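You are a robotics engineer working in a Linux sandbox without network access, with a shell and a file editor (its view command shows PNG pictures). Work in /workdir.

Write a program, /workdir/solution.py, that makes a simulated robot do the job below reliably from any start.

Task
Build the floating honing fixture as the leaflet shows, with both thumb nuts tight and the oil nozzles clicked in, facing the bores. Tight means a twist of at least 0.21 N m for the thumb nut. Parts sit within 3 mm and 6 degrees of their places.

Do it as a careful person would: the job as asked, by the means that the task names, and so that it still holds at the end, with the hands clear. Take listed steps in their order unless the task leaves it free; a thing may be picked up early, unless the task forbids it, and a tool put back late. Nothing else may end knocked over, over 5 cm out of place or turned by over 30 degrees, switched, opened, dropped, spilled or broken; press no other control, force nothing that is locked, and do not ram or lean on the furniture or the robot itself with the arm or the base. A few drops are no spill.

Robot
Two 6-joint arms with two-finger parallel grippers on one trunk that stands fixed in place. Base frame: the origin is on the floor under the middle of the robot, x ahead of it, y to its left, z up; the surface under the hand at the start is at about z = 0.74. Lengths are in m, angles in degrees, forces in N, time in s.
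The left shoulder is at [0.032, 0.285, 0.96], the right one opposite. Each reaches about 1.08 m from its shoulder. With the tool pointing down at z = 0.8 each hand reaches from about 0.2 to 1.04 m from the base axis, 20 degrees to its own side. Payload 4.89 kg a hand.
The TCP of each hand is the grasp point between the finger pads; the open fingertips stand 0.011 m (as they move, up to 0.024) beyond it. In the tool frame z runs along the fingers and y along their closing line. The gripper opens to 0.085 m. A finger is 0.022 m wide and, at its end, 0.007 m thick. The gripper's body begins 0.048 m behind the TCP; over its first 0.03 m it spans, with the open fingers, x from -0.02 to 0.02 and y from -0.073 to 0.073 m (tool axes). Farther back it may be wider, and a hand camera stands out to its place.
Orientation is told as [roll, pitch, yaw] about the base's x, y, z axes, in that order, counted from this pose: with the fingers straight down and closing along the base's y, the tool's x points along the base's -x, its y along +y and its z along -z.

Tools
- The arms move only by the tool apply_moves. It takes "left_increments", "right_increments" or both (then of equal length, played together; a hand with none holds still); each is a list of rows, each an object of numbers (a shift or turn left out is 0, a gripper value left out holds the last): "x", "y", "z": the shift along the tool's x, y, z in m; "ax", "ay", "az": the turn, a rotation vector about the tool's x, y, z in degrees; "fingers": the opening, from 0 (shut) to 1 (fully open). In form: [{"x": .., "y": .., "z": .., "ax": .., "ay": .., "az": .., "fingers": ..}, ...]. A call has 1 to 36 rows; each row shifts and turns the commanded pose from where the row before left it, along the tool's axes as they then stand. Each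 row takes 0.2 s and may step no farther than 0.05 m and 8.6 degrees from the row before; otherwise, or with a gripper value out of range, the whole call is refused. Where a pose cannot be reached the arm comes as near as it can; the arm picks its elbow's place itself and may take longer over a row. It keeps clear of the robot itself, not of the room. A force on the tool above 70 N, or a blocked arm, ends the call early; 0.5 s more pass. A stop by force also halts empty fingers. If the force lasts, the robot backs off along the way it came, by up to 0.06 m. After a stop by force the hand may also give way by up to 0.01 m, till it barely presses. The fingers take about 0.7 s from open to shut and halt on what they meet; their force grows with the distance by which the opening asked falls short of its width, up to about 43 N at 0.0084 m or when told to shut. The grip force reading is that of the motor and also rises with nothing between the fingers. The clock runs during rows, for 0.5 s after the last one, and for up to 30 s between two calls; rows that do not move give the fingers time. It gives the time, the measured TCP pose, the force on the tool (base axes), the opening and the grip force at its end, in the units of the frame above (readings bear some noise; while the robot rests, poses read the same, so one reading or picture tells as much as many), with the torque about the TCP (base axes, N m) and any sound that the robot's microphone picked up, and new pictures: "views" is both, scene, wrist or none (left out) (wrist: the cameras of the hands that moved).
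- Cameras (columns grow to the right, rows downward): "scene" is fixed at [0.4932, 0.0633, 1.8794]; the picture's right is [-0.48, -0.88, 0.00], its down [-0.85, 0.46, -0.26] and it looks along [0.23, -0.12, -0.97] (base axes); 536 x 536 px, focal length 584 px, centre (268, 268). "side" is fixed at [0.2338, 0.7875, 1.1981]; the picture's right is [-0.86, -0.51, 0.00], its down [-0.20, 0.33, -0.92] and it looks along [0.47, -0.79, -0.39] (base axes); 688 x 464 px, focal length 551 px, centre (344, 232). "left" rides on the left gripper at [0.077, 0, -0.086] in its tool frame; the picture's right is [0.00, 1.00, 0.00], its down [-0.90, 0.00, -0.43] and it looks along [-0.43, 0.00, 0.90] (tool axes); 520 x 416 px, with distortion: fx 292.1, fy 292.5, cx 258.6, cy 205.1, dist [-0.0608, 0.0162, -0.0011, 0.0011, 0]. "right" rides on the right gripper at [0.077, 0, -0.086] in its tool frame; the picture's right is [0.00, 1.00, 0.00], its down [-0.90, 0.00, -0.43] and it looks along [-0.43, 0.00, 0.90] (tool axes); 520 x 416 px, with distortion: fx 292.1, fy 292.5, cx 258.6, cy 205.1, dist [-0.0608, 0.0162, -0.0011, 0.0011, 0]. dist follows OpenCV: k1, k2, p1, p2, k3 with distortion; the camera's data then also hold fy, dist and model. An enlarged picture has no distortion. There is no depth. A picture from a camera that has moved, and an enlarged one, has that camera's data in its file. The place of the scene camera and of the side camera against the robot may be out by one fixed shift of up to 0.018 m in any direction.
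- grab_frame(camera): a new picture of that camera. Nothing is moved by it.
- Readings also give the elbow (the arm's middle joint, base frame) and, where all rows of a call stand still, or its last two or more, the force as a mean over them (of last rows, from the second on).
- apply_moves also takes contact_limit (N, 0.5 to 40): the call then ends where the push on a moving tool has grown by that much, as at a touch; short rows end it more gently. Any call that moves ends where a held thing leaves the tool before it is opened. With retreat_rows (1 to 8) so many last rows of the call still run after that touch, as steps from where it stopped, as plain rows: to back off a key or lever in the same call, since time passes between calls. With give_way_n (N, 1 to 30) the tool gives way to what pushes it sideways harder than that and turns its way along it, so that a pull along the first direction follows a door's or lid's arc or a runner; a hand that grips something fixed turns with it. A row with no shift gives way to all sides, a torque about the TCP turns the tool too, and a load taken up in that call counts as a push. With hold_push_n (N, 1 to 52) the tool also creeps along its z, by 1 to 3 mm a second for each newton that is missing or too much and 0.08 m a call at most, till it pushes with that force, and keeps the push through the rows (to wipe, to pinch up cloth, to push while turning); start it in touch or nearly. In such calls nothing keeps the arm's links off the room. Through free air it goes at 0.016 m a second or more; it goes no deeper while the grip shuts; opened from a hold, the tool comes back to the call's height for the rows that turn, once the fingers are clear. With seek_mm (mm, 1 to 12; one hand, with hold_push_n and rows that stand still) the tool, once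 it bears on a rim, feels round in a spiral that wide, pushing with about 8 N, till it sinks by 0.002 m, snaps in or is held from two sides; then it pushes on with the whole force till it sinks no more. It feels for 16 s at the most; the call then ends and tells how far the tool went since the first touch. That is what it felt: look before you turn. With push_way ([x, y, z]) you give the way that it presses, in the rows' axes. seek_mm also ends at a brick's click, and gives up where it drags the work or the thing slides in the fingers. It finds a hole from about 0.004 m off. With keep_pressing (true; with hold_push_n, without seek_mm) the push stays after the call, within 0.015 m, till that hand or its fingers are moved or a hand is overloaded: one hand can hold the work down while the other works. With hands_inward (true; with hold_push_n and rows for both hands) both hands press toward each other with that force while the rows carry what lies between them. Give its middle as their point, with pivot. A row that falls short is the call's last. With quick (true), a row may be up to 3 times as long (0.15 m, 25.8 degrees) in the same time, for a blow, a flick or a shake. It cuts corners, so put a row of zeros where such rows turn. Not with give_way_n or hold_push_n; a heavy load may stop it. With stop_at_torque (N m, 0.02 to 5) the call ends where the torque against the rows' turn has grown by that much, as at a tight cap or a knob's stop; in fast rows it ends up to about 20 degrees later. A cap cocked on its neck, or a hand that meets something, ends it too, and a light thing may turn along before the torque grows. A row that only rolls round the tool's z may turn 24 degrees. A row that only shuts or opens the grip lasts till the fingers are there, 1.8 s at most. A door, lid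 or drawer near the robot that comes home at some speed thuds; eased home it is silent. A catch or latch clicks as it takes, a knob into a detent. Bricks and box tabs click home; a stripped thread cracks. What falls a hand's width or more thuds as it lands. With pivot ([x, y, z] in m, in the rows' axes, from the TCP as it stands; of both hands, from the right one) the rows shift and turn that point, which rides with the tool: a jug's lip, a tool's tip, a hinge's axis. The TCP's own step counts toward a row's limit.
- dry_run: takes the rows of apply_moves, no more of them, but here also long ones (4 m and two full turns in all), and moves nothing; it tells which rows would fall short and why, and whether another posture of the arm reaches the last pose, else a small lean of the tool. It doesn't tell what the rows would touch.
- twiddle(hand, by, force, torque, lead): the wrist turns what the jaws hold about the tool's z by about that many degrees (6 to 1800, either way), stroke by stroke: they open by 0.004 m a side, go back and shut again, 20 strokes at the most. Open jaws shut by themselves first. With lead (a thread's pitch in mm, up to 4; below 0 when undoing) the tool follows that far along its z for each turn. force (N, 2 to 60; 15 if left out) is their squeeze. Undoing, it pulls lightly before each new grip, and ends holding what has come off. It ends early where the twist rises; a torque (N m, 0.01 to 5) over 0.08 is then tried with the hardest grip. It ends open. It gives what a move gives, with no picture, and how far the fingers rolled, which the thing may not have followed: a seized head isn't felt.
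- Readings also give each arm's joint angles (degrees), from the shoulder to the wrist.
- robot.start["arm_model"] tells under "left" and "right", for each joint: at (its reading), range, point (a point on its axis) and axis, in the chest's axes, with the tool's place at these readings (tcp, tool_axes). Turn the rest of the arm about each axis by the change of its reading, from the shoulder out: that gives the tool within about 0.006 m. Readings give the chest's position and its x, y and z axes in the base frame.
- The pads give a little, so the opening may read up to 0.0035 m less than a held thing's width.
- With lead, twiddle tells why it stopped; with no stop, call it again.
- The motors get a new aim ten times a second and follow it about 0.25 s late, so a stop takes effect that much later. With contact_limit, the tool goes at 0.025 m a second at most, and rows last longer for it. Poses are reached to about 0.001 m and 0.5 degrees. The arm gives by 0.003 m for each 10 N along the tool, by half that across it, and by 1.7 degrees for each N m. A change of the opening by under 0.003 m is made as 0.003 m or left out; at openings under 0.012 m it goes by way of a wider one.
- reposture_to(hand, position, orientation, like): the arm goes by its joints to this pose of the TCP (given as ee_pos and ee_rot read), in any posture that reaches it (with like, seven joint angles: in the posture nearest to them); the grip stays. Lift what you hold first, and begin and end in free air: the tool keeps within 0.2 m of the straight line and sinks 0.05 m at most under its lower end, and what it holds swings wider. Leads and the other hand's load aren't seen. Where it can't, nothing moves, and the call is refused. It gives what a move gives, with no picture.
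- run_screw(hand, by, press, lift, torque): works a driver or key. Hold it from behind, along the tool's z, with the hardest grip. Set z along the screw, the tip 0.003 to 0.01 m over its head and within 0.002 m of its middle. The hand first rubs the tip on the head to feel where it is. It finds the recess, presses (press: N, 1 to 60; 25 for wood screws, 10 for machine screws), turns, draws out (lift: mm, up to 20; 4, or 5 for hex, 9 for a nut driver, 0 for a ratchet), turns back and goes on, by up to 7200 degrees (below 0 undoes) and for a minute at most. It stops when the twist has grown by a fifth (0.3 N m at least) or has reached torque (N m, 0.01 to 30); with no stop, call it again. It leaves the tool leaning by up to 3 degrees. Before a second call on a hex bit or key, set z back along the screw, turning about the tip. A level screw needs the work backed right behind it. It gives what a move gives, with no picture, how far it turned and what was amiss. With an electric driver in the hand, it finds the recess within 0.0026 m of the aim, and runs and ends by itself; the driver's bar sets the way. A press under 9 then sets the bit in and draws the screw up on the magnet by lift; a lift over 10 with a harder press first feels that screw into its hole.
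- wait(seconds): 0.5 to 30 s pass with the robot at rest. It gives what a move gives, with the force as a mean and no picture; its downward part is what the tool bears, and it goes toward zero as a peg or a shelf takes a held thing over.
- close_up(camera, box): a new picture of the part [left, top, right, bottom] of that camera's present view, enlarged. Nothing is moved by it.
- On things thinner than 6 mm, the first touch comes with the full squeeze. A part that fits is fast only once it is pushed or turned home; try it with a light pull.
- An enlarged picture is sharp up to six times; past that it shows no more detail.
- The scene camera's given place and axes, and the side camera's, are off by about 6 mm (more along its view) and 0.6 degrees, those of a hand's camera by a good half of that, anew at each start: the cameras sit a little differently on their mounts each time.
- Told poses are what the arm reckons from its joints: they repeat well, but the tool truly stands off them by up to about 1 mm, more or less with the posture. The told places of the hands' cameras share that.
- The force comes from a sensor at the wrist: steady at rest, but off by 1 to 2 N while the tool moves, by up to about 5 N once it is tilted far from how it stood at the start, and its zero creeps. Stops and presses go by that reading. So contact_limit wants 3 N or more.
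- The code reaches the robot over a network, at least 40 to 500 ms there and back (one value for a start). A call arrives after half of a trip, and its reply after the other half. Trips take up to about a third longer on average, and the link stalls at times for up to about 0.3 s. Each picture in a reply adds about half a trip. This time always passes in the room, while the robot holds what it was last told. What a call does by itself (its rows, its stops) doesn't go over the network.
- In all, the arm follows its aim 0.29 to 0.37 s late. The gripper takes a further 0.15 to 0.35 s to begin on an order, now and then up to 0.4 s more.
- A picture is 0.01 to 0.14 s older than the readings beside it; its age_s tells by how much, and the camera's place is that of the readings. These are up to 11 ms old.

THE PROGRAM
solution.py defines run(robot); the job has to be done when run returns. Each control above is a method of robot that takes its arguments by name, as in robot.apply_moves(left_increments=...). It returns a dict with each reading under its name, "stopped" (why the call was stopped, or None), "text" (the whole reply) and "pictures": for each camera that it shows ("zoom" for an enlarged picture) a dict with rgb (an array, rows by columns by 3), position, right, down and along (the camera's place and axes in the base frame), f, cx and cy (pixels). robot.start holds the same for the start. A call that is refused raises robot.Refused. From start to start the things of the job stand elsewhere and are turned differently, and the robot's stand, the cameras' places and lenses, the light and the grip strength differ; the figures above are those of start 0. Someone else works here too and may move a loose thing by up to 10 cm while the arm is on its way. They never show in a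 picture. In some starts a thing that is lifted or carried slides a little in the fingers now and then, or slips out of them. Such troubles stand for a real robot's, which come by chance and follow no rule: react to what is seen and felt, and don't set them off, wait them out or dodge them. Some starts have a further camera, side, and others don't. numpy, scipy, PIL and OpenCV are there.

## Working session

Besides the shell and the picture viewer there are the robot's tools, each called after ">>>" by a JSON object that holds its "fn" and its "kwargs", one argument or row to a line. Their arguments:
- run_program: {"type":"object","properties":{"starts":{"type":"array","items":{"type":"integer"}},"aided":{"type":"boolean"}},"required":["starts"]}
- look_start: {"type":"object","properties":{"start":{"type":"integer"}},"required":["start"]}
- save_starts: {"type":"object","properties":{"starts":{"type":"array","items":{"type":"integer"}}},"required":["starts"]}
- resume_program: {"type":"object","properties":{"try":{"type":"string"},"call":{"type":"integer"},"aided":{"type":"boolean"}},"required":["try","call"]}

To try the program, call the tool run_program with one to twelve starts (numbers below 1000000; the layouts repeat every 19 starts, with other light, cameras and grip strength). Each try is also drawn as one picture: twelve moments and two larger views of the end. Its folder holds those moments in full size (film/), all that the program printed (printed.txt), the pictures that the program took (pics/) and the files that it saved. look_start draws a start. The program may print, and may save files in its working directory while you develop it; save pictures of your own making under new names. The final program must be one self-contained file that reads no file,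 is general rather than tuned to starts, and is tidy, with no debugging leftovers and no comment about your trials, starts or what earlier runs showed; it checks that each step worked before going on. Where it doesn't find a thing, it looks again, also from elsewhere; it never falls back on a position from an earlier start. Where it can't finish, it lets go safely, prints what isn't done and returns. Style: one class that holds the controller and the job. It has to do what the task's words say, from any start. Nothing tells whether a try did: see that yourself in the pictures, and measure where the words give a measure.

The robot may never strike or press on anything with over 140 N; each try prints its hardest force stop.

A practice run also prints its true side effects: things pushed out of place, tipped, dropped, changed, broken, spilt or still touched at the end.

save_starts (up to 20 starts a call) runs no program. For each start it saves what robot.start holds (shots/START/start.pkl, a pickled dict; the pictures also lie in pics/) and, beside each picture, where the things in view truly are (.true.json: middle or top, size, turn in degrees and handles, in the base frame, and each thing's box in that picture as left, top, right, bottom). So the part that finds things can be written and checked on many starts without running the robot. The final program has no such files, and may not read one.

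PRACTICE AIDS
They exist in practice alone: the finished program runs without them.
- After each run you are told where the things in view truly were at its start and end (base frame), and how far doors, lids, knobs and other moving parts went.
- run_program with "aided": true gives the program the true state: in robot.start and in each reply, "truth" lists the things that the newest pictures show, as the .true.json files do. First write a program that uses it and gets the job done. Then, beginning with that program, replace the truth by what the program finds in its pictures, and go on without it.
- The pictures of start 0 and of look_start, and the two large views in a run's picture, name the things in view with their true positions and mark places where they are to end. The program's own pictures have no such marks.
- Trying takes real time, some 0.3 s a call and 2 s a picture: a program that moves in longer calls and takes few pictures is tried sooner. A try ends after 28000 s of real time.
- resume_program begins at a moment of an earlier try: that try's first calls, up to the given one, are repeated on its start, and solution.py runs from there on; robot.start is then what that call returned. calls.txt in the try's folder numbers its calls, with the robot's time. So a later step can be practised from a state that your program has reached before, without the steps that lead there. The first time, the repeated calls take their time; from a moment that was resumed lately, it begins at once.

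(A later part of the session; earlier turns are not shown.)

```bash
cd /workdir && cut -c1-330 runs/009_start14/log.txt; cat devwrap.py tail_dev.py build.sh
```

```text
[25 47s]   ~ apply_moves {'contact_limit': 4} [0.7808, -0.0013, 0.7843] F [0.3, -0.4, 1.1] T [0.05, 0.01, 0.0] op 0.0 stopped in row 11 (left hand): touch
[26 48s] calib left [ 0.7 -0.2 -1.2][ 0.  -0.  -0.2] plate [810.7  -1.5 760.1] tilt0.0 yaw-0.1
[40 84s]   ~ apply_moves {'contact_limit': 4} [0.7794, 0.0018, 0.7841] F [0.0, -0.1, 1.6] T [0.04, -0.03, 0.02] op 0.0 stopped in row 9 (right hand): touch
[41 86s] calib right [-2.9  1.1 -3.2][-0.6 -0.4  0.5] plate [811.2   1.1 759.9] tilt0.0 yaw-0.0
[41 86s] lack {}
[41 86s] CHECKPOINT 41
[46 100s] inspect left guide sleeve [688.8 475.9 739.9] tilt0.0 yaw0.0 moved [ 0.1 -3.6 -0.4] raw [-0.7 -0.2  2.2]  sup=0.75 col=0.96 sig=0.99 mer=0.73
[46 100s] GRASP left guide sleeve (0, 13.3, 0) cost 1.2 open 50.6
[50 110s] closed 36.9 of 36.6 F [0.5, 0.0, 0.4] 32.0
[54 119s] hold guide sleeve shift [ 1.  -0.1 -1.1] [ 0.1 -0.4 -0. ] sup=0.92 col=0.96 sig=0.99 mer=0.90
[55 119s] plate [-0.3  0.5  0. ][-0.  -0.   0.1] sup=0.83 col=0.99 sig=0.62 mer=0.82
[57 122s] over [  0.2   0.4 -16.8][-0.1  0.1 -0.2] cost 0.2 [811.   37.4 784. ] tilt0.7 yaw-119.9
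[58 125s]   ~ apply_moves {'contact_limit': 9} [0.8109, 0.0372, 0.7851] F [0.0, 0.4, 1.1] T [-0.03, 0.02, 0.01] op 0.0369 stopped in row 9 (left hand): touch
[58 125s] LET GO guide sleeve in plate frame [ -0.3  37.4 -10.9] tilt0.4 yaw45.4 F [0.0, 0.4, 1.1]
[62 130s] inspect left guide sleeve [810.6  34.9 750.6] tilt0.4 yaw0.0 moved [ 0.2 -1.   1.5] raw [0. 0. 0.] PLATE FRAME [-0.1 36.4 -9.4] tilt0.4 yaw0.1 sup=0.90 col=0.96 sig=0.80 mer=0.87
[62 130s] CHECKPOINT 62
[65 135s] inspect left guide sleeve [908.7  56.  739.9] tilt0.0 yaw-0.0 moved [-0.6 -2.7 -0.2] raw [-0.8  0.6  1.8]  sup=0.77 col=0.96 sig=0.99 mer=0.75
[67 138s] inspect left guide sleeve [908.9  56.5 739.9] tilt0.0 yaw0.0 moved [0.2 0.5 0. ] raw [-1.1  0.2  2. ]  sup=0.75 col=0.96 sig=0.99 mer=0.73
[67 138s] GRASP left guide sleeve (-10, 13.3, 0) cost 3.6 open 50.6
[71 146s] closed 36.9 of 36.6 F [0.0, -0.4, 0.3] 32.2
[76 151s] hold guide sleeve shift [ 0.8  0.  -2.1] [ 0.1 -0.3 -0.1] sup=0.91 col=0.96 sig=0.98 mer=0.89
[77 151s] plate [0.7 0.4 0. ][-0.  -0.  -0.1] sup=0.81 col=0.96 sig=0.49 mer=0.78
[80 155s] over [ -2.8   0.  -17.1][ 0.   0.2 -0.2] cost 0.1 [810.8 -38.4 784.4] tilt9.6 yaw134.8
[81 158s]   ~ apply_moves {'contact_limit': 9} [0.8104, -0.038, 0.7859] F [-0.3, -0.5, 0.6] T [-0.02, -0.05, 0.0] op 0.0369 stopped in row 9 (left hand): touch
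[81 158s] LET GO guide sleeve in plate frame [  0.3 -36.3 -10.5] tilt0.2 yaw-30.2 F [-0.3, -0.5, 0.6]
[85 162s] inspect left guide sleeve [810.5 -37.5 750.5] tilt0.1 yaw-0.0 moved [-0.4  0.3  0.9] raw [0. 0. 0.] PLATE FRAME [ -0.1 -36.   -9.6] tilt0.1 yaw0.1 sup=0.93 col=0.96 sig=0.79 mer=0.91
[85 162s] CHECKPOINT 85
[88 168s] inspect left float ring [663.9 329.5 739.9] tilt0.0 yaw123.5 moved [ 0.5 -3.6 -1. ] raw [-0.3  0.3  1.1]  sup=0.72 col=0.95 sig=0.98 mer=0.70
[90 172s] inspect left float ring [663.9 329.8 739.9] tilt0.0 yaw123.4 moved [-0.   0.3  0. ] raw [-0.3  0.   1.1]  sup=0.74 col=0.95 sig=0.98 mer=0.72
[90 172s] GRASP left float ring (0, 2, 45) cost 0.4 open 68.0
[94 180s] closed 54.0 of 54.0 F [0.6, 0.5, 0.5] 31.9
[98 188s] hold float ring shift [ 1.   0.1 -1. ] [ 0.3 -0.4  0. ] sup=0.87 col=0.95 sig=0.97 mer=0.85
[99 188s] plate [0.2 0.1 0. ][ 0. -0.  0.] sup=0.78 col=0.96 sig=0.49 mer=0.75
[101 191s] over [ -0.1  -0.  -11.8][ 0.1  0.1 -0.2] cost 0.2 [811.6  37.  780.9] tilt0.9 yaw-135.0
[102 193s] LET GO float ring in plate frame [ 0.3 37.2  1.1] tilt0.1 yaw179.8 F [-1.2, 1.2, 7.4]
[107 199s] inspect left float ring [810.9  35.1 761.2] tilt0.4 yaw179.8 moved [-0.1 -0.6  0. ] raw [0. 0. 0.] PLATE FRAME [ 0.2 36.6  1.1] tilt0.4 yaw179.9 sup=0.85 col=0.95 sig=0.93 mer=0.82
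[107 199s] CHECKPOINT 107
[111 205s] inspect left float ring [923.3 129.2 739.9] tilt0.0 yaw78.9 moved [-0.7 -2.1 -1.9] raw [-0.3 -0.3  1.1]  sup=0.71 col=0.95 sig=0.97 mer=0.69
[113 208s] inspect left float ring [923.4 129.4 739.9] tilt0.0 yaw79.0 moved [0.1 0.2 0. ] raw [-0.4 -0.4  1.4]  sup=0.67 col=0.95 sig=0.97 mer=0.65
[113 208s] GRASP left float ring (0, 2, 135) cost 2.3 open 68.0
[117 216s] closed 54.0 of 54.0 F [0.4, -1.2, 3.0] 31.6
[122 223s] hold float ring shift [-0.4  0.3 -1.1] [-0.1 -0.5 -0.1] sup=0.87 col=0.95 sig=0.97 mer=0.84
[123 223s] plate [0.5 0.3 0. ][-0. -0.  0.] sup=0.83 col=0.96 sig=0.42 mer=0.80
[124 225s] over [ -0.3   0.1 -11.6][ 0.1 -0.1 -0.2] cost 0.8 [810.8 -38.7 782.2] tilt0.6 yaw134.9
[125 227s] LET GO float ring in plate frame [  0.8 -36.9   1. ] tilt0.1 yaw-0.1 F [-2.2, 1.9, 6.6]
[130 233s] inspect left float ring [811.2 -38.2 761.2] tilt0.3 yaw-0.4 moved [-0.1  0.2  0.2] raw [0. 0. 0.] PLATE FRAME [  0.7 -36.7   1.2] tilt0.3 yaw-0.3 sup=0.88 col=0.95 sig=0.93 mer=0.85
[130 233s] CHECKPOINT 130
[132 237s] inspect left nest [692.6 122.9 739.9] tilt0.0 yaw80.4 moved [ 0.2 -3.5 -0.6] raw [-0.2  0.1  0.6]  sup=0.79 col=0.99 sig=0.96 mer=0.78
[132 237s] GRASP left nest (0, 3, 45) cost 0.3 open 68.0
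[137 247s] closed 54.0 of 54.0 F [0.9, 0.3, 3.2] 31.9
[141 253s] hold nest shift [ 1.1 -0.6 -0.6] [ 0.6 -0.1  0.1] sup=0.84 col=0.97 sig=0.96 mer=0.83
[142 253s] plate [ 0.  -0.1  0. ][-0.  0.  0.] sup=0.81 col=0.99 sig=0.38 mer=0.81
[143 255s] over [ 0.4  0.2 -8.7][-0.1  0.   0. ] cost 0.2 [811.7  36.9 795.4] tilt0.7 yaw-135.1
[144 256s] LET GO nest in plate frame [ 0.7 36.6 12.8] tilt0.3 yaw179.9 F [-1.8, 1.2, 6.5]
[149 263s] inspect left nest [811.6  34.7 772.5] tilt0.6 yaw179.8 moved [ 0.2 -0.3 -0.4] raw [0. 0. 0.] PLATE FRAME [ 0.9 36.2 12.4] tilt0.6 yaw180.0 sup=0.82 col=0.99 sig=0.96 mer=0.81
[149 263s] CHECKPOINT 149
[152 268s] inspect left nest [1016.6  223.8  739.9] tilt0.0 yaw-2.6 moved [-0.4 -2.9 -0.2] raw [-0.5  0.2  0.9]  sup=0.77 col=0.98 sig=0.95 mer=0.76
[152 268s] GRASP left nest (-20, 3, 165) cost 4.1 open 68.0
[156 276s] closed 54.0 of 54.0 F [-0.3, -0.4, 0.3] 31.8
[160 285s]   ~ apply_moves {'contact_limit': 4} [0.6475, 0.1206, 0.766] F [0.2, -0.3, -0.3] T [-0.03, 0.0, -0.01] op 0.054 stopped in row 11 (left hand): touch
[160 285s] LET GO nest in plate frame [-160.7  121.   -20.2] tilt0.1 yaw-2.5 F [0.2, -0.3, -0.3]
[168 305s] inspect right nest [650.5 122.6 739.9] tilt0.0 yaw-2.6 moved [0.3 2.7 0. ] raw [ 0.  -0.1  0.2]  sup=0.81 col=0.99 sig=0.96 mer=0.80
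[168 305s] GRASP right nest (0, 3, 45) cost 0.1 open 68.0
[172 313s] closed 54.0 of 54.0 F [-0.4, -0.2, 1.1] 31.3
[176 318s] hold nest shift [ 0.9  0.2 -0.4] [ 0.1 -0.1  0.1] sup=0.80 col=0.99 sig=0.95 mer=0.79
[177 318s] plate [-0.   0.2  0. ][-0. -0.  0.] sup=0.86 col=0.96 sig=0.39 mer=0.84
[180 322s] over [-0.2  0.3 -8.6][ 0.2 -0.3  0.2] cost 0.1 [812.  -35.  795.4] tilt0.6 yaw-134.8
[181 324s] LET GO nest in plate frame [  1.  -37.1  12.2] tilt0.2 yaw0.4 F [-2.3, 0.0, 5.8]
[186 330s] inspect right nest [812.7 -36.2 772.1] tilt0.4 yaw0.3 moved [ 0.5 -0.2  0. ] raw [0. 0. 0.] PLATE FRAME [  1.5 -37.3  12.3] tilt0.4 yaw0.4 sup=0.82 col=0.99 sig=0.95 mer=0.81
[186 330s] CHECKPOINT 186
[190 345s] inspect left bushing [716.5   6.8 739.9] tilt0.0 yaw-0.0 moved [ 0.1 -2.3 -0.4] raw [-0.2  0.   0.4]  sup=0.85 col=0.98 sig=1.00 mer=0.84
[190 345s] GRASP left bushing (0, 9.8, 0) cost 0.4 open 58.0
[194 354s] closed 43.5 of 44.0 F [0.0, 0.0, 0.0] 31.5
[199 360s] hold bushing shift [ 0.4  0.2 -0.8] [ 0.1  0.4 -0.1] sup=0.90 col=0.98 sig=0.98 mer=0.89
[200 360s] plate [0.1 0.2 0. ][-0. -0.  0.] sup=0.84 col=0.96 sig=0.42 mer=0.82
[203 364s] over [ -0.3   0.4 -12.9][-0.2  0.1  0.3] cost 0.1 [811.4  35.6 813.3] tilt0.4 yaw164.7
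[204 366s] LET GO bushing in plate frame [ 0.3 37.1 22.7] tilt0.1 yaw0.1 F [-1.8, 1.3, 5.1]
[209 372s] inspect left bushing [810.7  35.6 782.8] tilt0.6 yaw-0.0 moved [-0.3  0.1 -0. ] raw [0. 0. 0.] PLATE FRAME [ 0.  37.1 22.7] tilt0.6 yaw0.1 sup=0.87 col=0.98 sig=0.91 mer=0.86
[209 372s] CHECKPOINT 209
[211 378s] inspect left bushing [981.2  33.7 739.9] tilt0.0 yaw0.0 moved [-1.1 -2.4 -0.1] raw [ 0.1  0.  -0.4]  sup=0.91 col=0.98 sig=1.00 mer=0.90
[211 378s] GRASP left bushing (30, 3, 0) cost 5.9 open 58.0
[215 386s] closed 44.1 of 44.0 F [0.8, 0.0, -0.5] 31.7
[220 397s]   ~ apply_moves {'contact_limit': 4} [0.6726, 0.0646, 0.7677] F [0.0, 0.2, 0.3] T [-0.15, -0.01, 0.01] op 0.0441 stopped in row 11 (left hand): touch
[220 397s] LET GO bushing in plate frame [-141.    61.   -19.9] tilt0.1 yaw-59.9 F [0.0, 0.2, 0.3]
[227 415s] inspect right bushing [671.9  62.7 739.9] tilt0.0 yaw0.0 moved [2.1 2.9 0. ] raw [-0.1 -0.2  0.2]  sup=0.84 col=0.98 sig=1.00 mer=0.83
[227 415s] GRASP right bushing (0, 9.8, 0) cost 0.4 open 58.0
[231 424s] closed 44.1 of 44.0 F [-0.3, -0.3, 1.1] 31.7
[236 429s] hold bushing shift [ 0.3  0.4 -0.7] [ 0.2  0.4 -0.1] sup=0.89 col=0.98 sig=0.99 mer=0.87
[237 429s] plate [0.  0.2 0. ][ 0. -0.  0.] sup=0.85 col=0.97 sig=0.38 mer=0.83
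[239 432s] over [ -0.   -0.  -12.8][ 0.2 -0.  -0.1] cost 0.1 [811.4 -36.  813.1] tilt0.5 yaw-150.0
[240 434s] LET GO bushing in plate frame [ -0.  -36.1  22.9] tilt0.1 yaw0.0 F [-1.2, -1.2, 5.8]
[245 440s] inspect right bushing [811.  -35.5 782.2] tilt0.5 yaw-0.0 moved [-0.2 -0.4 -0.6] raw [0. 0. 0.] PLATE FRAME [ -0.2 -36.5  22.3] tilt0.5 yaw0.0 sup=0.87 col=0.98 sig=0.91 mer=0.86
[245 440s] CHECKPOINT 245
[248 446s] inspect right spacer [ 821.4 -162.4  739.9] tilt0.0 yaw0.0 moved [ 0.5  1.2 -0.1] raw [-0.2 -0.1  0.2]  sup=0.77 col=0.96 sig=0.94 mer=0.75
[248 446s] GRASP right spacer (0, 22, 0) cost 0.1 open 34.0
[252 454s] closed 20.1 of 20.0 F [-0.5, -0.2, 1.3] 31.6
[257 463s]   ~ apply_moves {'contact_limit': 4} [0.6501, -0.0797, 0.7855] F [-0.4, -0.1, 1.7] T [-0.01, -0.07, 0.0] op 0.0201 stopped in row 11 (right hand): touch
[257 463s] LET GO spacer in plate frame [-161.1  -81.3  -20.3] tilt0.0 yaw0.0 F [-0.4, -0.1, 1.7]
[262 472s] inspect right spacer [ 878.3 -220.9  739.9] tilt0.0 yaw0.0 moved [ 0.4  0.6 -0. ] raw [-0.6 -0.1  0.8]  sup=0.72 col=0.96 sig=0.94 mer=0.70
[262 472s] GRASP right spacer (0, 22, 0) cost 0.1 open 34.0
[266 480s] closed 20.1 of 20.0 F [-0.5, 0.0, 0.7] 31.7
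[269 488s]   ~ apply_moves {'contact_limit': 4} [0.6104, -0.1593, 0.786] F [-0.2, -1.2, 0.8] T [0.16, -0.05, -0.01] op 0.0201 stopped in row 11 (right hand): touch
[269 488s] LET GO spacer in plate frame [-200.7 -161.   -19.8] tilt0.3 yaw0.0 F [-0.2, -1.2, 0.8]
[274 496s] inspect right spacer [ 610.2 -158.7  739.9] tilt0.0 yaw0.0 moved [-0.1  1.2 -0. ] raw [ 0.6  0.2 -0. ]  sup=0.87 col=0.96 sig=1.00 mer=0.85
[274 496s] GRASP right spacer (30, 22, 0) cost 3.1 open 34.0
[278 504s] closed 20.1 of 20.0 F [-1.5, -0.5, 0.6] 31.9
[282 510s] hold spacer shift [1.  1.  0.1] [ 0.  -0.2  0.3] sup=0.90 col=0.96 sig=0.99 mer=0.87
[283 510s] plate [ 0.1 -0.1 -0. ][-0. -0.  0.] sup=0.79 col=0.96 sig=0.59 mer=0.77
[286 514s] over [ 36.1   1.1 -60.9][ 0.2  0.2 -0.2] cost 0.4 [812.2 -98.8 807.5] tilt30.6 yaw105.3
[287 521s]   ~ apply_moves {'contact_limit': 9} [0.8127, -0.0994, 0.8083] F [-1.2, 0.0, 2.3] T [-0.08, -0.15, -0.03] op 0.0201 stopped in row 30 (right hand): touch
[287 521s] LET GO spacer in plate frame [  0.6 -92.7   0.8] tilt0.0 yaw-74.9 F [-1.2, 0.0, 2.3]
[291 526s] inspect right spacer [812.7 -92.  753.2] tilt0.7 yaw-0.0 moved [ 0.9 -0.4 -7.5] raw [0. 0. 0.] PLATE FRAME [  1.5 -93.1  -6.7] tilt0.7 yaw0.0 sup=0.80 col=0.96 sig=0.83 mer=0.78
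[291 526s] CHECKPOINT 291
[295 540s] inspect left spacer [649.1 -81.8 739.9] tilt0.0 yaw0.0 moved [-1.  -1.6 -0. ] raw [ 0.3  0.1 -0.2]  sup=0.84 col=0.96 sig=1.00 mer=0.82
[295 540s] GRASP left spacer (30, 22, 0) cost 3.1 open 34.0
[299 547s] closed 19.5 of 20.0 F [-0.2, 0.7, -0.4] 31.7
[303 556s] hold spacer shift [0.2 0.3 0.6] [0.1 0.7 0.5] sup=0.90 col=0.96 sig=0.99 mer=0.87
[304 556s] plate [-0.5  0.1 -0. ][-0.  -0.   0.1] sup=0.66 col=0.97 sig=0.19 mer=0.64
[307 560s] over [ 35.1  -0.6 -61.6][-0.1  0.1 -0.5] cost 0.3 [807.8  85.7 808.8] tilt29.4 yaw75.3
[308 566s]   ~ apply_moves {'contact_limit': 9} [0.8082, 0.0861, 0.8103] F [0.5, 0.0, 0.5] T [0.01, 0.01, 0.01] op 0.0195 stopped in row 30 (left hand): touch
[308 566s] LET GO spacer in plate frame [-0.2 92.5  1.5] tilt0.0 yaw-135.1 F [0.5, 0.0, 0.5]
[312 571s] inspect left spacer [809.5  88.8 754.3] tilt1.9 yaw-0.0 moved [-1.1 -2.3 -7.3] raw [0. 0. 0.] PLATE FRAME [-1.3 90.3 -5.7] tilt1.9 yaw0.1 sup=0.75 col=0.96 sig=0.83 mer=0.73
[312 571s] CHECKPOINT 312
[315 577s] inspect left bridge [915.  409.8 739.9] tilt0.0 yaw77.2 moved [-0.  -2.3 -2.2] raw [-0.4  0.1  1.3]  sup=0.85 col=0.99 sig=0.95 mer=0.84
[315 577s] GRASP left bridge (0, 0) cost 0.3 open 62
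[319 585s] closed 48.0 of 48.0 F [-0.8, 0.2, -0.3] 31.8
[324 592s] hold bridge shift [ 0.   0.9 -0.7] [-0.1  0.9  0.1] sup=0.80 col=0.98 sig=0.74 mer=0.79
[325 592s] plate [ 0. -0. -0.][-0.  0. -0.] sup=0.75 col=0.94 sig=0.22 mer=0.72
[328 596s] over [ -0.7   0.4 -27.8][ 0.3 -0.3 -0.3] cost 0.5 [809.8  -1.3 826. ] tilt1.1 yaw89.8
[329 600s] LET GO bridge in plate frame [ 0.3  0.4 43.5] tilt0.5 yaw0.2 F [-0.4, 0.3, 4.0]
[334 605s] inspect left bridge [811.   -0.9 804.1] tilt0.7 yaw0.1 moved [0.  0.2 0.5] raw [0. 0. 0.] PLATE FRAME [ 0.3  0.6 44.1] tilt0.7 yaw0.2 sup=0.91 col=0.99 sig=0.92 mer=0.90
[334 605s] CHECKPOINT 334
[338 617s] inspect right thumb nut [ 699.3 -247.8  739.9] tilt0.0 yaw-0.0 moved [ 0.6  1.2 -0.4] raw [ 0.3 -0.1 -0.8]  sup=0.82 col=0.98 sig=0.82 mer=0.81
[338 617s] GRASP right thumb nut (0, 7, 0) cost 0.1 open 45.6
[342 625s] closed 31.5 of 31.6 F [0.0, -0.3, 1.1] 31.6
[347 631s] hold thumb nut shift [-0.3 -0.1  0. ] [ 0.2  0.3 -0. ] sup=0.89 col=0.98 sig=0.80 mer=0.88
[348 631s] plate [ 0.2  0.2 -0. ][-0.  0.  0.] sup=0.97 col=0.89 sig=0.22 mer=0.89
[351 635s] over [ -0.4  -0.8 -15.7][-0.5  0.1 -0. ] cost 0.0 [811.3 -91.4 845.4] tilt0.5 yaw-179.9
[352 637s]   ~ apply_moves {'contact_limit': 9} [0.8117, -0.0914, 0.853] F [-0.1, -1.4, 1.9] T [0.1, -0.04, -0.01] op 0.0315 stopped in row 7 (right hand): touch
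[353 640s]   ~ apply_moves {'hold_push_n': 5} [0.81, -0.0933, 0.8526] F [-6.2, -5.4, 5.8] T [-0.1, 0.17, 0.06] op 0.0315 
[354 705s]   ~ twiddle {'hand': 'right', 'by': 900, 'torque': 0.3, 'lead': 1.25} [0.8101, -0.0914, 0.851] F [0.0, -0.7, 0.4] T [0.09, 0.02, -0.02] op 0.0471 fingers rolled: 900.0 | strokes: 6
[355 772s]   ~ twiddle {'hand': 'right', 'by': 900, 'torque': 0.3, 'lead': 1.25} [0.8102, -0.0913, 0.8485] F [-0.1, -0.7, 0.6] T [0.1, -0.02, 0.0] op 0.0471 fingers rolled: 900.0 | strokes: 6
[356 809s]   ~ twiddle {'hand': 'right', 'by': 900, 'torque': 0.3, 'lead': 1.25} [0.8106, -0.0916, 0.8481] F [-0.2, -0.7, 0.5] T [0.11, -0.01, 0.0] op 0.0477 fingers rolled: 250.0 | strokes: 4 | stopped: the twist at the wrist rose to the torque asked for
[357 822s]   ~ twiddle {'hand': 'right', 'by': 900, 'torque': 0.3, 'lead': 1.25} [0.8106, -0.0914, 0.8482] F [-1.2, -1.1, 0.5] T [0.15, -0.16, 0.01] op 0.0477 fingers rolled: 0.0 | strokes: 2 | stopped: the twist at the wrist rose to the torque asked for
[359 823s] inspect right thumb nut [812.1 -90.6 813.9] tilt0.6 yaw0.0 moved [ 0.9  0.3 -1. ] raw [0. 0. 0.] PLATE FRAME [  0.9 -91.7  54. ] tilt0.6 yaw0.0 sup=0.84 col=0.98 sig=0.81 mer=0.83
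[359 823s] CHECKPOINT 359
[362 828s] inspect right thumb nut [ 987.9 -107.9  739.9] tilt0.0 yaw-0.0 moved [-0.1  1.1 -0.2] raw [-0.2  0.3 -0. ]  sup=0.82 col=0.98 sig=0.79 mer=0.81
[362 828s] GRASP right thumb nut (-20, 7, 0) cost 4.1 open 45.6
[366 835s] closed 32.1 of 31.6 F [0.3, -0.4, 0.9] 31.9
[371 847s]   ~ apply_moves {'contact_limit': 4} [0.6865, 0.0387, 0.7724] F [0.0, -0.3, 1.7] T [0.06, 0.01, 0.06] op 0.0321 stopped in row 11 (right hand): touch
[371 847s] LET GO thumb nut in plate frame [-121.2   39.1  -19.9] tilt0.0 yaw0.0 F [0.0, -0.3, 1.7]
[378 865s] inspect left thumb nut [689.3  37.6 739.9] tilt0.0 yaw-0.0 moved [-0.7 -2.6 -0. ] raw [-0.1 -0.3 -0.7]  sup=0.81 col=0.98 sig=0.82 mer=0.80
[378 865s] GRASP left thumb nut (0, 7, 0) cost 0.1 open 45.6
[382 873s] closed 31.5 of 31.6 F [0.1, 0.4, 0.1] 31.8
[387 878s] hold thumb nut shift [-0.4 -0.2 -0. ] [-0.1  0.5  0. ] sup=0.94 col=0.98 sig=0.79 mer=0.93
[388 878s] plate [-0.1  0.1  0. ][-0.  0.  0.] sup=0.96 col=0.87 sig=0.18 mer=0.87
[391 883s] over [ -0.    0.5 -16.6][-0.1 -0.3 -0.1] cost 0.0 [809.7  90.8 845.8] tilt0.7 yaw164.8
[392 885s]   ~ apply_moves {'contact_limit': 9} [0.8103, 0.0913, 0.8534] F [0.5, 0.5, 0.8] T [-0.09, 0.03, -0.05] op 0.0315 stopped in row 8 (left hand): touch
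[393 887s]   ~ apply_moves {'hold_push_n': 5} [0.8094, 0.0907, 0.8527] F [-0.5, 0.9, 4.0] T [-0.07, 0.29, 0.0] op 0.0315 
[394 954s]   ~ twiddle {'hand': 'left', 'by': 900, 'torque': 0.3, 'lead': 1.25} [0.8099, 0.0916, 0.8501] F [0.2, 1.1, -0.4] T [-0.14, 0.03, -0.02] op 0.0471 fingers rolled: 900.0 | strokes: 6
[395 1023s]   ~ twiddle {'hand': 'left', 'by': 900, 'torque': 0.3, 'lead': 1.25} [0.8102, 0.0916, 0.8471] F [-0.1, 0.5, -0.6] T [-0.05, 0.0, -0.02] op 0.0477 fingers rolled: 900.0 | strokes: 6
[396 1062s]   ~ twiddle {'hand': 'left', 'by': 900, 'torque': 0.3, 'lead': 1.25} [0.8102, 0.0913, 0.8461] F [0.2, 0.6, -0.4] T [-0.07, 0.04, -0.03] op 0.0477 fingers rolled: 260.0 | strokes: 4 | stopped: the twist at the wrist rose to the torque asked for
[397 1074s]   ~ twiddle {'hand': 'left', 'by': 900, 'torque': 0.3, 'lead': 1.25} [0.8102, 0.0912, 0.8462] F [0.6, 1.0, 0.0] T [-0.13, 0.1, -0.02] op 0.0477 fingers rolled: 0.0 | strokes: 2 | stopped: the twist at the wrist rose to the torque asked for
[399 1076s] inspect left thumb nut [811.4  90.2 813.9] tilt1.5 yaw-0.0 moved [ 0.6 -0.3 -1.2] raw [0. 0. 0.] PLATE FRAME [ 0.6 91.7 53.8] tilt1.5 yaw0.1 sup=0.83 col=0.98 sig=0.81 mer=0.81
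[399 1076s] CHECKPOINT 399
[403 1089s] inspect right nozzle [ 701.9 -129.1  739. ] tilt85.4 yaw150.9 moved [ 1.3  2.4 -7.2] raw [0. 0. 0.]  sup=0.82 col=0.99 sig=0.92 mer=0.81
[405 1094s] inspect right nozzle [ 995.8 -446.8  747.8] tilt90.0 yaw-105.0 moved [0.1 1.5 0.2] raw [ 0.2 -0.  -1.2]  sup=0.73 col=0.99 sig=0.96 mer=0.73
[405 1094s] GRASP right nozzle ('stem', 0, 38, 180) cost 1.5 open 28
[410 1103s] closed 13.5 of 14.0 F [-1.0, -1.4, -0.1] 31.7
[412 1105s] hold nozzle shift [-0.3  1.2  0.6] [0.5 0.4 0.3] sup=0.70 col=0.98 sig=0.87 mer=0.69
[416 1116s] hold nozzle shift [-0.1 -0.3 -1.3] [-3.2  0.3  0. ] sup=0.84 col=0.98 sig=0.71 mer=0.83
[420 1123s] closed 15.9 of 16.0 F [0.4, 1.7, -0.9] 31.9
[427 1139s] hold nozzle shift [-0.3 -0.5 -0.3] [0.2 0.1 1.9] sup=0.75 col=0.93 sig=0.84 mer=0.71
[428 1139s] plate [0.1 0.  0. ][-0. -0.  0.] sup=0.91 col=0.96 sig=0.39 mer=0.89
[431 1143s] over [  0.    0.3 -15.2][-0.2 -0.4 -0.2] cost 1.3 [860.9  35.7 843.5] tilt0.1 yaw-178.1
[432 1145s]   ~ apply_moves {'contact_limit': 9} [0.8617, 0.0358, 0.8488] F [0.5, 1.7, 0.3] T [-0.05, -0.08, -0.02] op 0.0156 stopped in row 8 (left hand): touch
[433 1148s]   ~ apply_moves {'hold_push_n': 15} [0.8614, 0.0355, 0.8479] F [0.3, 2.6, 13.2] T [0.08, 0.01, -0.02] op 0.0156 
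[434 1151s]   ~ apply_moves {'hold_push_n': 30} [0.8623, 0.0352, 0.8389] F [-0.2, 4.8, 25.9] T [0.03, 0.06, -0.06] op 0.0156 heard: snap
[435 1153s]   ~ apply_moves {'hold_push_n': 48} [0.8625, 0.0364, 0.8028] F [-5.1, 7.3, 39.6] T [0.24, 0.17, -0.1] op 0.0135 
[435 1153s] LET GO nozzle in plate frame [ 52.6  37.4 -50.7] tilt0.6 yaw-179.9 F [-5.1, 7.3, 39.6]
[440 1160s] inspect left nozzle [863.3  35.8 709.4] tilt0.6 yaw-180.0 moved [0. 0. 0.] raw [ 132.6 -482.6   37.3] PLATE FRAME [ 52.6  37.4 -50.7] tilt0.6 yaw-179.9 sup=0.43 col=0.75 sig=0.48 mer=0.36
[440 1160s] !!! the nozzle is no longer where it was
[453 1171s] survey [('nozzle', 713, -86, 746, 0.1)]
[453 1171s] CHECKPOINT 453
[455 1180s] inspect right nozzle [ 701.7 -128.9  739.3] tilt85.7 yaw150.9 moved [ 1.2  2.6 -6.8] raw [0. 0. 0.]  sup=0.81 col=0.99 sig=0.92 mer=0.80
[455 1180s] !!! no nozzle can be gripped
[467 1188s] survey [('nozzle', 713, -86, 746, 0.1)]
[467 1188s] CHECKPOINT 467
[470 1198s] inspect right nozzle [ 702.  -129.   739.2] tilt85.6 yaw150.9 moved [ 1.4  2.6 -7.5] raw [0. 0. 0.]  sup=0.80 col=0.99 sig=0.92 mer=0.80
[470 1198s] !!! no nozzle can be gripped
[482 1206s] survey [('nozzle', 712, -86, 746, 0.1)]
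[482 1206s] CHECKPOINT 482
[484 1215s] inspect right nozzle [ 701.7 -128.9  739. ] tilt85.5 yaw150.9 moved [ 1.2  2.7 -7.5] raw [0. 0. 0.]  sup=0.80 col=0.99 sig=0.92 mer=0.80
[484 1215s] !!! no nozzle can be gripped
[484 1215s] cpu 69
"""Development-only logging wrapper."""
import numpy as np, pickle, time, cv2, traceback
np.set_printoptions(precision=1,suppress=True,linewidth=220)
def wrap(Base,G):
    LOG=open('log.txt','w'); turn_of=G['turn_of']; inverse=G['inverse']; SH=G['SHAPES']
    def ps(p): return f"{p[:3,3]} tilt{G['angle_between'](p[:3,2],[0,0,np.sign(p[2,2]) or 1]):.1f} yaw{G['heading'](p[:3,0]):.1f}"
    def d(a,b): w=inverse(a)@b; return f"{w[:3,3]}{turn_of(w)}"
    class Dev(Base):
        n=0; depth=0; calls=0; pics=0
        def log(s,*a): print(f"[{s.calls} {s.readings['t']:.0f}s]"+' '*s.depth,*a,file=LOG,flush=True)
        def call(s,control,**k):
            s.calls+=1
            try: return Base.call(s,control,**k)
            finally:
                r=s.readings; h=k.get('hand') or ('left' if 'left_increments' in k else 'right')
                if r['stopped'] or control!='apply_moves' or 'hold_push_n' in k or 'heard' in r['text']:
                    extra=[l for l in r['text'].split('\n') if not l.startswith(('left_','right_','t:','chest','left joints','right joints'))]
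                    s.log('  ~',control,{a:b for a,b in k.items() if 'incr' not in a},r[h+'_ee_pos'],'F',r[h+'_force'],'T',r[h+'_torque'],'op',r[h+'_opening'],' | '.join(extra).replace('the force on the tool changed by as much as was asked; the commanded pose now lies on the row\'s line, as far along as the tool got','touch')[:400])
        def close_up(s,cam,box):
            s.calls+=1; p=Base.close_up(s,cam,box); s.last=p; return p
        def hand_view(s,hand,points=None):
            v=Base.hand_view(s,hand,points); v.rgb=s.last['rgb']; s.view=v; return v
        def snap(s,tag,items):
            v=s.view; im=v.rgb[:,:,::-1].copy()
            for kind,pose in items:
                P,T=G['visible_edges'](SH[kind],pose,v)
                if len(P):
                    for u in G['project'](v,G['carry'](pose,P)): cv2.circle(im,(int(round(u[0])),int(round(u[1]))),0,(0,255,0),-1)
            cv2.putText(im,f"{s.calls} {tag}",(4,14),0,.5,(0,0,255),1)
            cv2.imwrite(f'd{s.calls:04d}_{tag.replace(" ","_")}.jpg',im)
            pickle.dump(dict(rgb=v.rgb,pose=v.pose,f=v.f,centre=v.centre,blockers=v.blockers,items=items,tag=tag,table=s.table,tools={h:s.tool(h) for h in G['HANDS']},woods=s.woods),open(f'd{s.calls:04d}.pkl','wb'))
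            return ' '.join(f"{k[:3]}={x:.2f}" for k,x in G['judge'](SH[items[0][0]],items[0][1],[v]).items())
        def checkpoint(s,**more):
            s.log('CHECKPOINT',s.calls)
            pickle.dump(dict({k:v for k,v in vars(s).items() if k not in('robot','view','last')},**more),open(f'ck{s.calls}.pkl','wb'))
        @classmethod
        def resumed(C,robot,path):
            s=C.__new__(C); vars(s).update(pickle.load(open(path,'rb'))); s.robot=robot; s.readings.update(robot.start); return s
        def finish_log(s):
            s.log('cpu %.0f'%time.process_time())
        def calibrate(s,hand):
            Base.calibrate(s,hand); s.log('calib',hand,d(np.eye(4),s.corrections[hand]),'plate',ps(s.plate_poses[hand]))
        def get_bearings(s):
            Base.get_bearings(s); s.log('lack',{k:G['lacking'](s.things,k) for k in G['PART_COUNTS'] if G['lacking'](s.things,k)})
        def survey(s,*a,**k):
            Base.survey(s,*a,**k); s.log('survey',[(t.kind,*G['centre_of'](t).round().astype(int).tolist(),round(float(t.pose[2,2]),1)) for t in s.things if t.loose])
        def inspect(s,hand,part,*a,**k):
            old=part.pose
            try: return Base.inspect(s,hand,part,*a,**k)
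            finally: s.log('inspect',hand,part.kind,ps(part.pose),'moved',part.pose[:3,3]-old[:3,3],'raw',getattr(part,'raw',part.pose)[:3,3]-part.pose[:3,3],'' if part.loose else 'PLATE FRAME '+ps(inverse(s.plate_poses[hand])@part.pose),s.snap('see '+part.kind,[(part.kind,part.pose)]))
        def inspect_hold(s,hand,*a):
            h=s.holds[hand]; old=h.grip
            try: return Base.inspect_hold(s,hand,*a)
            finally: s.log('hold',h.part.kind,'shift',h.grip[:3,3]-old[:3,3],turn_of(h.grip@inverse(old)),s.snap('hold '+h.part.kind,[(h.part.kind,s.tool(hand)@h.grip)]))
        def inspect_plate(s,hand):
            p=Base.inspect_plate(s,hand); s.log('plate',d(s.plate_poses[hand],p),s.snap('plate',[('plate',p)])); return p
        def grasp(s,hand,part,pick):
            s.log('GRASP',hand,part.kind,pick.grip.key,'cost %.1f'%pick.cost,'open',pick.opening); Base.grasp(s,hand,part,pick)
        def close_on(s,hand,part,width):
            try: return Base.close_on(s,hand,part,width)
            finally: s.log('closed %.1f of %.1f'%(s.opening(hand),width),'F',s.readings[hand+'_force'],s.readings[hand+'_gripper_force'])
        def bring_over(s,hand,place,depth):
            put=Base.bring_over(s,hand,place,depth); s.put=put; s.log('over',d(put.tool,s.tool(hand)),'cost %.1f'%put.cost,ps(put.tool)); return put
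        def let_go(s,hand,*a,**k):
            h=s.holds[hand]; s.log('LET GO',h.part.kind,'in plate frame',ps(inverse(s.plate_poses[hand])@s.tool(hand)@h.grip),'F',s.readings[hand+'_force'])
            return Base.let_go(s,hand,*a,**k)
    return Dev

import sys,time,pickle,os,traceback; sys.path.insert(0,'/workdir')
from devwrap import wrap
def run(robot):
    Dev=wrap(FixtureBuilder,globals())
    if robot.start['t']>1: job=Dev.resumed(robot,open('/workdir/resume.txt').read().strip())
    else:
        job=Dev(robot); job.get_bearings(); job.done=[]
    try:
        fails=0
        for kind,places,depth in STEPS:
            while True:
                left=[p for i,p in enumerate(places) if (kind,i) not in job.done]
                if not left: break
                job.checkpoint()
                try:
                    hand,place=job.fetch(kind,left)
                    if kind=='nozzle' and job.holds[hand].part.pose[2,2]<0.8: hand=job.hand_over(hand,place)
                    job.insert(hand,place,depth)
                    job.done.append((kind,[p is place for p in places].index(True)))
                except RuntimeError as e:
                    job.log('!!!',e); fails+=1
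                    if fails>3: return
                    job.recover()
        for h in HANDS: job.park(h)
    finally:
        job.finish_log()
#!/bin/bash
cd /workdir; cat src/[0-9]*.py > main.py; cp main.py solution.py
for f in "$@"; do cat $f >> solution.py; done
```

```bash
cd /workdir && cat src/1_geometry.py src/2_shapes.py
```

```text
"""Builds the floating honing fixture that the leaflet shows.

Parts are found by their colours and located by fitting their outlines to camera pictures. Grips
are chosen by a search that knows the reach of the arms and the shape of the hands.
Lengths are in millimetres, angles in degrees; a pose is a 4 x 4 matrix in the base frame.
"""
from functools import lru_cache
from itertools import product
from types import SimpleNamespace as Record

import cv2
import numpy as np
from scipy.spatial.transform import Rotation

# ---------------------------------------------------------------------------------------------
# Poses and solids
# ---------------------------------------------------------------------------------------------

X, Y, Z = np.eye(3)


def frame(at=(0, 0, 0), turn=(0, 0, 0)):
    """The pose at a point, turned by a rotation vector."""
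    pose = np.eye(4)
    pose[:3, :3] = cv2.Rodrigues(np.radians(np.array(turn, float)))[0]
    pose[:3, 3] = at
    return pose


def spin(axis, angle):
    return frame(turn=np.multiply(axis, angle))


def inverse(pose):
    result = np.eye(4)
    result[:3, :3] = pose[:3, :3].T
    result[:3, 3] = -pose[:3, 3] @ pose[:3, :3]
    return result


def carry(pose, points):
    return np.asarray(points, float) @ pose[:3, :3].T + pose[:3, 3]


def shifted(pose, by):
    return frame(by) @ pose


def turned_about(pose, turn, pivot):
    return frame(pivot, turn) @ shifted(pose, -np.asarray(pivot))


def turn_of(pose):
    return Rotation.from_matrix(pose[:3, :3]).as_rotvec(degrees=True)


def norm(vectors):
    return np.linalg.norm(vectors, axis=-1)


def unit(vectors):
    return np.asarray(vectors, float) / np.maximum(norm(vectors), 1e-9)[..., None]


def angle_between(a, b):
    return np.degrees(np.arctan2(norm(np.cross(a, b)), np.dot(a, b)))


def swing(a, b):
    """The shortest turn that takes direction a to direction b."""
    return unit(np.cross(a, b)) * angle_between(a, b)


def wrapped(angle, period=360.0):
    return (angle + period / 2) % period - period / 2


def heading(direction):
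    return np.degrees(np.arctan2(direction[1], direction[0]))


def spread(reach, step):
    """Evenly spaced values from -reach to reach, zero among them."""
    count = int(reach / step)
    return np.arange(-count, count + 1) * float(step)


def grid(xs, ys, zs=(0.0,)):
    return np.stack(np.meshgrid(xs, ys, zs, indexing="ij"), -1).reshape(-1, 3).astype(float)


def box(low, high, pose=np.eye(4)):
    return pose, np.array(low, float), np.array(high, float)


def tube(inner, outer, bottom, top, pose=np.eye(4)):
    """A solid round the z axis of its pose; its bounds are (radius, height)."""
    return pose, np.array([inner or -outer, bottom], float), np.array([outer, top], float)


def along(start, end):
    """The pose at start whose z axis points to end, and the length between them."""
    way = np.subtract(end, start)
    return frame(start, swing(Z, way + 1e-6 * Y)), norm(way)


def rod(start, end, radius):
    pose, length = along(start, end)
    return tube(0, radius, 0, length, pose)


def placed(solids, pose):
    return [(pose @ own, low, high) for own, low, high in solids]


def distance(solids, points):
    """Signed distance of each point from the nearest of the solids."""
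    nearest = np.full(len(points), 1e3)
    for pose, low, high in solids:
        local = (points - pose[:3, 3]) @ pose[:3, :3]
        if len(low) == 2:
            local = np.column_stack([np.hypot(local[:, 0], local[:, 1]), local[:, 2]])
        beyond = np.maximum(low - local, local - high).T
        outside = np.sqrt((np.maximum(beyond, 0) ** 2).sum(0))
        nearest = np.minimum(nearest, outside + np.minimum(np.maximum.reduce(beyond), 0))
    return nearest


def shell(solids, gap):
    """Points on the surfaces of the solids, about gap apart."""
    clouds = []
    for pose, low, high in solids:
        if len(low) == 2:
            low = np.maximum(low, [0, -np.inf])
        ticks = [np.linspace(a, b, int(np.ceil((b - a) / gap)) + 1) for a, b in zip(low, high)]
        nodes = np.stack(np.meshgrid(*ticks), -1).reshape(-1, len(low))
        nodes = nodes[((nodes == low) | (nodes == high)).any(1)]
        if len(low) == 2:
            nodes = np.vstack([r * spokes(1 + int(6.3 * r / gap)) + z * Z for r, z in nodes])
        clouds.append(carry(pose, nodes))
    return np.vstack(clouds)


def spokes(count):
    angles = (np.arange(count) + 0.5) * 2 * np.pi / count
    return np.column_stack([np.cos(angles), np.sin(angles), np.zeros(count)])


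# ---------------------------------------------------------------------------------------------
# What the things look like
#
# edges: rows of (point, tangent, normal of one face, normal of the other face)
# rods: (start, end, radius at start, radius at end), seen by their two outlines
# skin: rows of (point, normal, colour)
# ---------------------------------------------------------------------------------------------

OTHER, WOOD, GREY, BLUE, ORANGE, BRASS = 0, 1, 2, 4, 8, 16


def rows_of(*columns):
    return np.hstack(np.broadcast_arrays(*[np.atleast_2d(column) for column in columns])).astype(float)


def tinted(points, normals, colour):
    return np.column_stack([rows_of(points, normals), np.full(len(points), colour)])


def circles(profile, centre=(0, 0, 0), gap=3.0):
    """Edges at the inner corners of a (radius, height) profile that runs up the outside first."""
    faces = unit(np.diff(profile, axis=0))
    edges = []
    for (radius, height), before, after in zip(profile[1:-1], faces, faces[1:]):
        out = spokes(max(20, int(6.3 * radius / gap)))
        edges.append(rows_of(radius * out + height * Z + centre, np.cross(Z, out),
                             before[1] * out - before[0] * Z, after[1] * out - after[0] * Z))
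    return np.vstack(edges)


def line(start, end, normal, other_normal, gap=3.0):
    way = np.subtract(end, start)
    count = max(3, int(norm(way) / gap))
    return rows_of(start + (np.arange(count)[:, None] + 0.5) / count * way, unit(way), normal, other_normal)


def rectangle(x0, x1, y0, y1, height, gap=3.0):
    corners = np.array([(x0, y0, height), (x1, y0, height), (x1, y1, height), (x0, y1, height)], float)
    return np.vstack([line(a, b, Z, unit(np.cross(b - a, Z)), gap)
                      for a, b in zip(corners, np.roll(corners, -1, 0))])


def countersink(x, y, height, radius, chamfer):
    profile = [(radius + 5, height), (radius + chamfer, height), (radius, height - chamfer), (radius, height - 5)]
    return circles(profile, (x, y, 0), 2.0)


def surround(edges, gap):
    """Skin that asks for bare table just outside a rectangle."""
    return tinted((edges[:, :3] + gap * edges[:, 9:])[::3], Z, WOOD)


def shape_of(edges, skin, solids, rods=(), **more):
    cloud = shell(solids, 2.0)
    middle = (cloud.min(0) + cloud.max(0)) / 2
    return Record(edges=np.vstack(edges), skin=np.vstack(skin), solids=solids, rods=rods, cloud=cloud,
                  middle=middle, extent=norm(cloud - middle).max(), **more)


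def lathe_skin(profile, colour):
    skin = []
    for a, b in zip(np.array(profile, float), np.array(profile[1:], float)):
        length, face, out = norm(b - a), unit(b - a), spokes(24)
        if length >= 2:
            for share in (np.arange(np.ceil(length / 6)) + 0.5) / np.ceil(length / 6):
                radius, height = a + share * (b - a)
                skin.append(tinted(radius * out + height * Z, face[1] * out - face[0] * Z, colour))
    return np.vstack(skin)


def lathe_part(profile, colour, solids, edges=(), marks=None, **more):
    closed = profile + profile[:2]
    walls = [((0, 0, a[1]), (0, 0, b[1]), a[0], b[0]) for a, b in zip(profile, profile[1:])
             if a[0] == b[0] and b[1] > a[1]]
    radius, height = np.max(profile, axis=0)
    if marks is not None:
        edges = [marks, *edges]
    return shape_of([circles(closed), *edges], [lathe_skin(closed[:-1], colour)], solids, walls,
                    colour=colour, radius=radius, height=height, marks=marks, **more)


def washer(inner, outer, height, inner_chamfer, outer_chamfer):
    i, o = inner_chamfer, outer_chamfer
    return [(outer - o, 0), (outer, o), (outer, height - o), (outer - o, height),
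            (inner + i, height), (inner, height - i), (inner, i), (inner + i, 0)]


def plain_part(inner, outer, height, colour, **more):
    return lathe_part(washer(inner, outer, height, 1.1, 0.8), colour, [tube(inner, outer, 0, height)], **more)


def ring_shape():
    """The tabs lie along x, the slots under the ring along y."""
    tabs = [rectangle(a, b, -3, 3, 16, 1.0) for a, b in ((19.7, 26.4), (-26.4, -19.7))]
    flanks = [line((s * 20.3, t * 4, height), (s * 26, t * 4, height), t * Y, normal, 1.0)
              for s in (-1, 1) for t in (-1, 1) for height, normal in ((15, unit(t * Y + Z)), (12, t * Y))]
    solids = [tube(19.1, 27, 0, 12), box((19.5, -4, 12), (26.5, 4, 16)), box((-26.5, -4, 12), (-19.5, 4, 16))]
    return lathe_part(washer(19.1, 27, 12, 1.0, 0.9), BRASS, solids, marks=np.vstack(tabs + flanks))


def nest_shape():
    """The white marks, and the slots under them, lie along x."""
    profile = [(26.1, 0), (27, 0.9), (27, 17.1), (26.1, 18), (23.6, 18), (22.3, 16.7), (22.3, 10),
               (16, 10), (15, 9), (15, 0)]
    marks = [rectangle(a, b, -1.6, 1.6, 18, 0.5) for a, b in ((23.6, 25.8), (-25.8, -23.6))]
    return lathe_part(profile, GREY, [tube(15, 27, 0, 10), tube(22.3, 27, 8, 18)], marks=np.vstack(marks))


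def nut_shape():
    profile = [(8.4, 0), (9, 0.6), (9, 6), (15.2, 6), (15.8, 6.7), (15.8, 19.3), (15.2, 20),
               (5.4, 20), (4.2, 18.8), (4.2, 0)]
    return lathe_part(profile, GREY, [tube(4.2, 9, 0, 8), tube(4.2, 16, 6, 20)])


def nozzle_shape():
    """It stands on the tip of its pin, with the spout along x."""
    stem = [(0, 0), (3, 0), (4, 1), (4, 10), (6.4, 10), (7, 10.6), (7, 74)]
    head = [(7, 74), (7.4, 74), (8, 74.6), (8, 91), (7, 92), (0, 92)]
    root, bend, tip = np.array([(8.5, 0, 83), (16, 0, 81.2), (30.5, 0, 77.6)])
    rods = [((0, 0, 1), (0, 0, 10), 4, 4), ((0, 0, 11), (0, 0, 74), 7, 7), ((0, 0, 75), (0, 0, 91), 8, 8),
            (root, bend, 4.2, 4.2), (bend, tip, 4.2, 1.8)]
    spout = root + np.linspace(0.05, 0.85, 16)[:, None] * (tip - root)
    skin = [lathe_skin(stem, BRASS), lathe_skin(head, ORANGE)]
    skin += [tinted(spout + 2.5 * side, side, ORANGE) for side in (Y, -Y, Z)]
    solids = [tube(0, 4, 0, 12), tube(0, 7, 10, 76), tube(0, 8, 74, 92), rod(root, bend, 4.2), rod(bend, tip, 2.6)]
    return shape_of([circles(stem + head[1:], gap=2.0)], skin, solids, rods, colour=ORANGE, marks=None)


def bridge_shape():
    """It lies along y, like the base plate."""
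    outline = rectangle(-23.6, 23.6, -107.6, 107.6, 12, 2.0)
    holes = [countersink(0, s * y, 12, r, 1.0) for y, r in ((BORE_Y, 15.5), (STUD_Y, 4.5)) for s in (-1, 1)]
    foot = rectangle(-24, 24, -108, 108, 0.4, 4.0)
    foot[:, 6:9] = foot[:, 9:]
    face = np.vstack([grid((-20, 20), spread(104, 8), (12,)), grid(spread(14, 7), (-72, -10, 0, 10, 72), (12,))])
    return shape_of([outline, foot, *holes], [tinted(face, Z, BLUE)], [box((-24, -108, 0), (24, 108, 12))],
                    colour=BLUE, height=12, marks=None)


def plate_shape():
    """The origin lies on the top face between the bores; x points to the nozzle holes."""
    outline = rectangle(-45, 70, -125, 125, 0)
    edges, rods, solids = [outline], [], [box((-45, -125, -PLATE_HEIGHT), (70, 125, 0))]
    for s in (-1, 1):
        edges += [countersink(0, s * BORE_Y, 0, 18.7, 1.3), countersink(NOZZLE_X, s * BORE_Y, 0, 4.3, 1.0)]
        rods.append(((0, s * STUD_Y, 3), (0, s * STUD_Y, 50), 4, 4))
        solids.append(tube(0, 4, 0, STUD_HEIGHT, frame((0, s * STUD_Y, 0))))
        solids += [tube(0, 6, 0, 5, frame((x, s * 113, 0))) for x in (-33, 58)]
        solids += [box((-4, -3, 0), (4, 3, 4), frame((0, s * BORE_Y + key, 0))) for key in (-24, 24)]
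    skin = [tinted(grid((-36, 30, 62), spread(105, 15)), Z, GREY), surround(outline, 22)]
    return shape_of(edges, skin, solids, rods)


def rest_shape():
    outline = rectangle(-25, 25, -85, 85, 3)
    bars = [(s * 68 - 6, s * 68 + 6) for s in (-1, 1)]
    solids = [box((-25, -85, 0), (25, 85, 3))] + [box((-25, a, 0), (25, b, 16)) for a, b in bars]
    skin = [tinted(grid((-16, 0, 16), spread(72, 12), (3,)), Z, GREY), surround(outline, 14)]
    return shape_of([outline] + [rectangle(-25, 25, a, b, 16) for a, b in bars], skin, solids)


def holder_shape():
    outline = rectangle(-15, 15, -45, 45, 15)
    edges = [outline, rectangle(-12, 12, 45, 67, 3), rectangle(-12, 12, -67, -45, 3)]
    solids = [box((-15, -45, 0), (15, 45, 15)), box((-12, -67, 0), (12, 67, 3))]
    solids += [tube(0, 5, 0, 7, frame((0, s * 56, 0))) for s in (-1, 1)]
    skin = [tinted(grid((-8, 8), spread(60, 10), (9,)), Z, GREY), surround(rectangle(-15, 15, -67, 67, 3), 14)]
    return shape_of(edges, skin, solids)


def leaflet_shape():
    """The board leans back from its lower edge, which lies along y."""
    lean = frame((0, 0, 12), -58.5 * Y)
    outline = rectangle(0, 297, -210, 210, 0, 8.0)
    edges = np.hstack([carry(lean, outline[:, :3])] + [outline[:, i:i + 3] @ lean[:3, :3].T for i in (3, 6, 9)])
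    margin = carry(lean, np.vstack([grid((8,), spread(200, 20)), grid(range(20, 200, 20), (-202, 202))]))
    outside = np.vstack([grid((-14,), spread(200, 20)), grid((0, 15), (-235, 235))])
    skin = [tinted(margin, lean[:3, 2], GREY), tinted(outside, Z, WOOD)]
    solids = [box((-10, -216, -2), (303, 216, 0), lean)]
    return shape_of([edges], skin, solids)


PLATE_HEIGHT, STUD_HEIGHT = 20.0, 66.0
BORE_Y, STUD_Y, NOZZLE_X = 37.0, 92.0, 50.0

SHAPES = {
    "guide sleeve": plain_part(14.2, 18.3, 19, BRASS),
    "float ring": ring_shape(),
    "nest": nest_shape(),
    "bushing": plain_part(14.0, 22, 20, GREY),
    "spacer": plain_part(4.3, 10, 43, GREY),
    "bridge": bridge_shape(),
    "thumb nut": nut_shape(),
    "nozzle": nozzle_shape(),
    "plate": plate_shape(),
    "rest": rest_shape(),
    "holder": holder_shape(),
    "leaflet": leaflet_shape(),
}

ONE_WAY_UP = ("float ring", "nest", "thumb nut")
```

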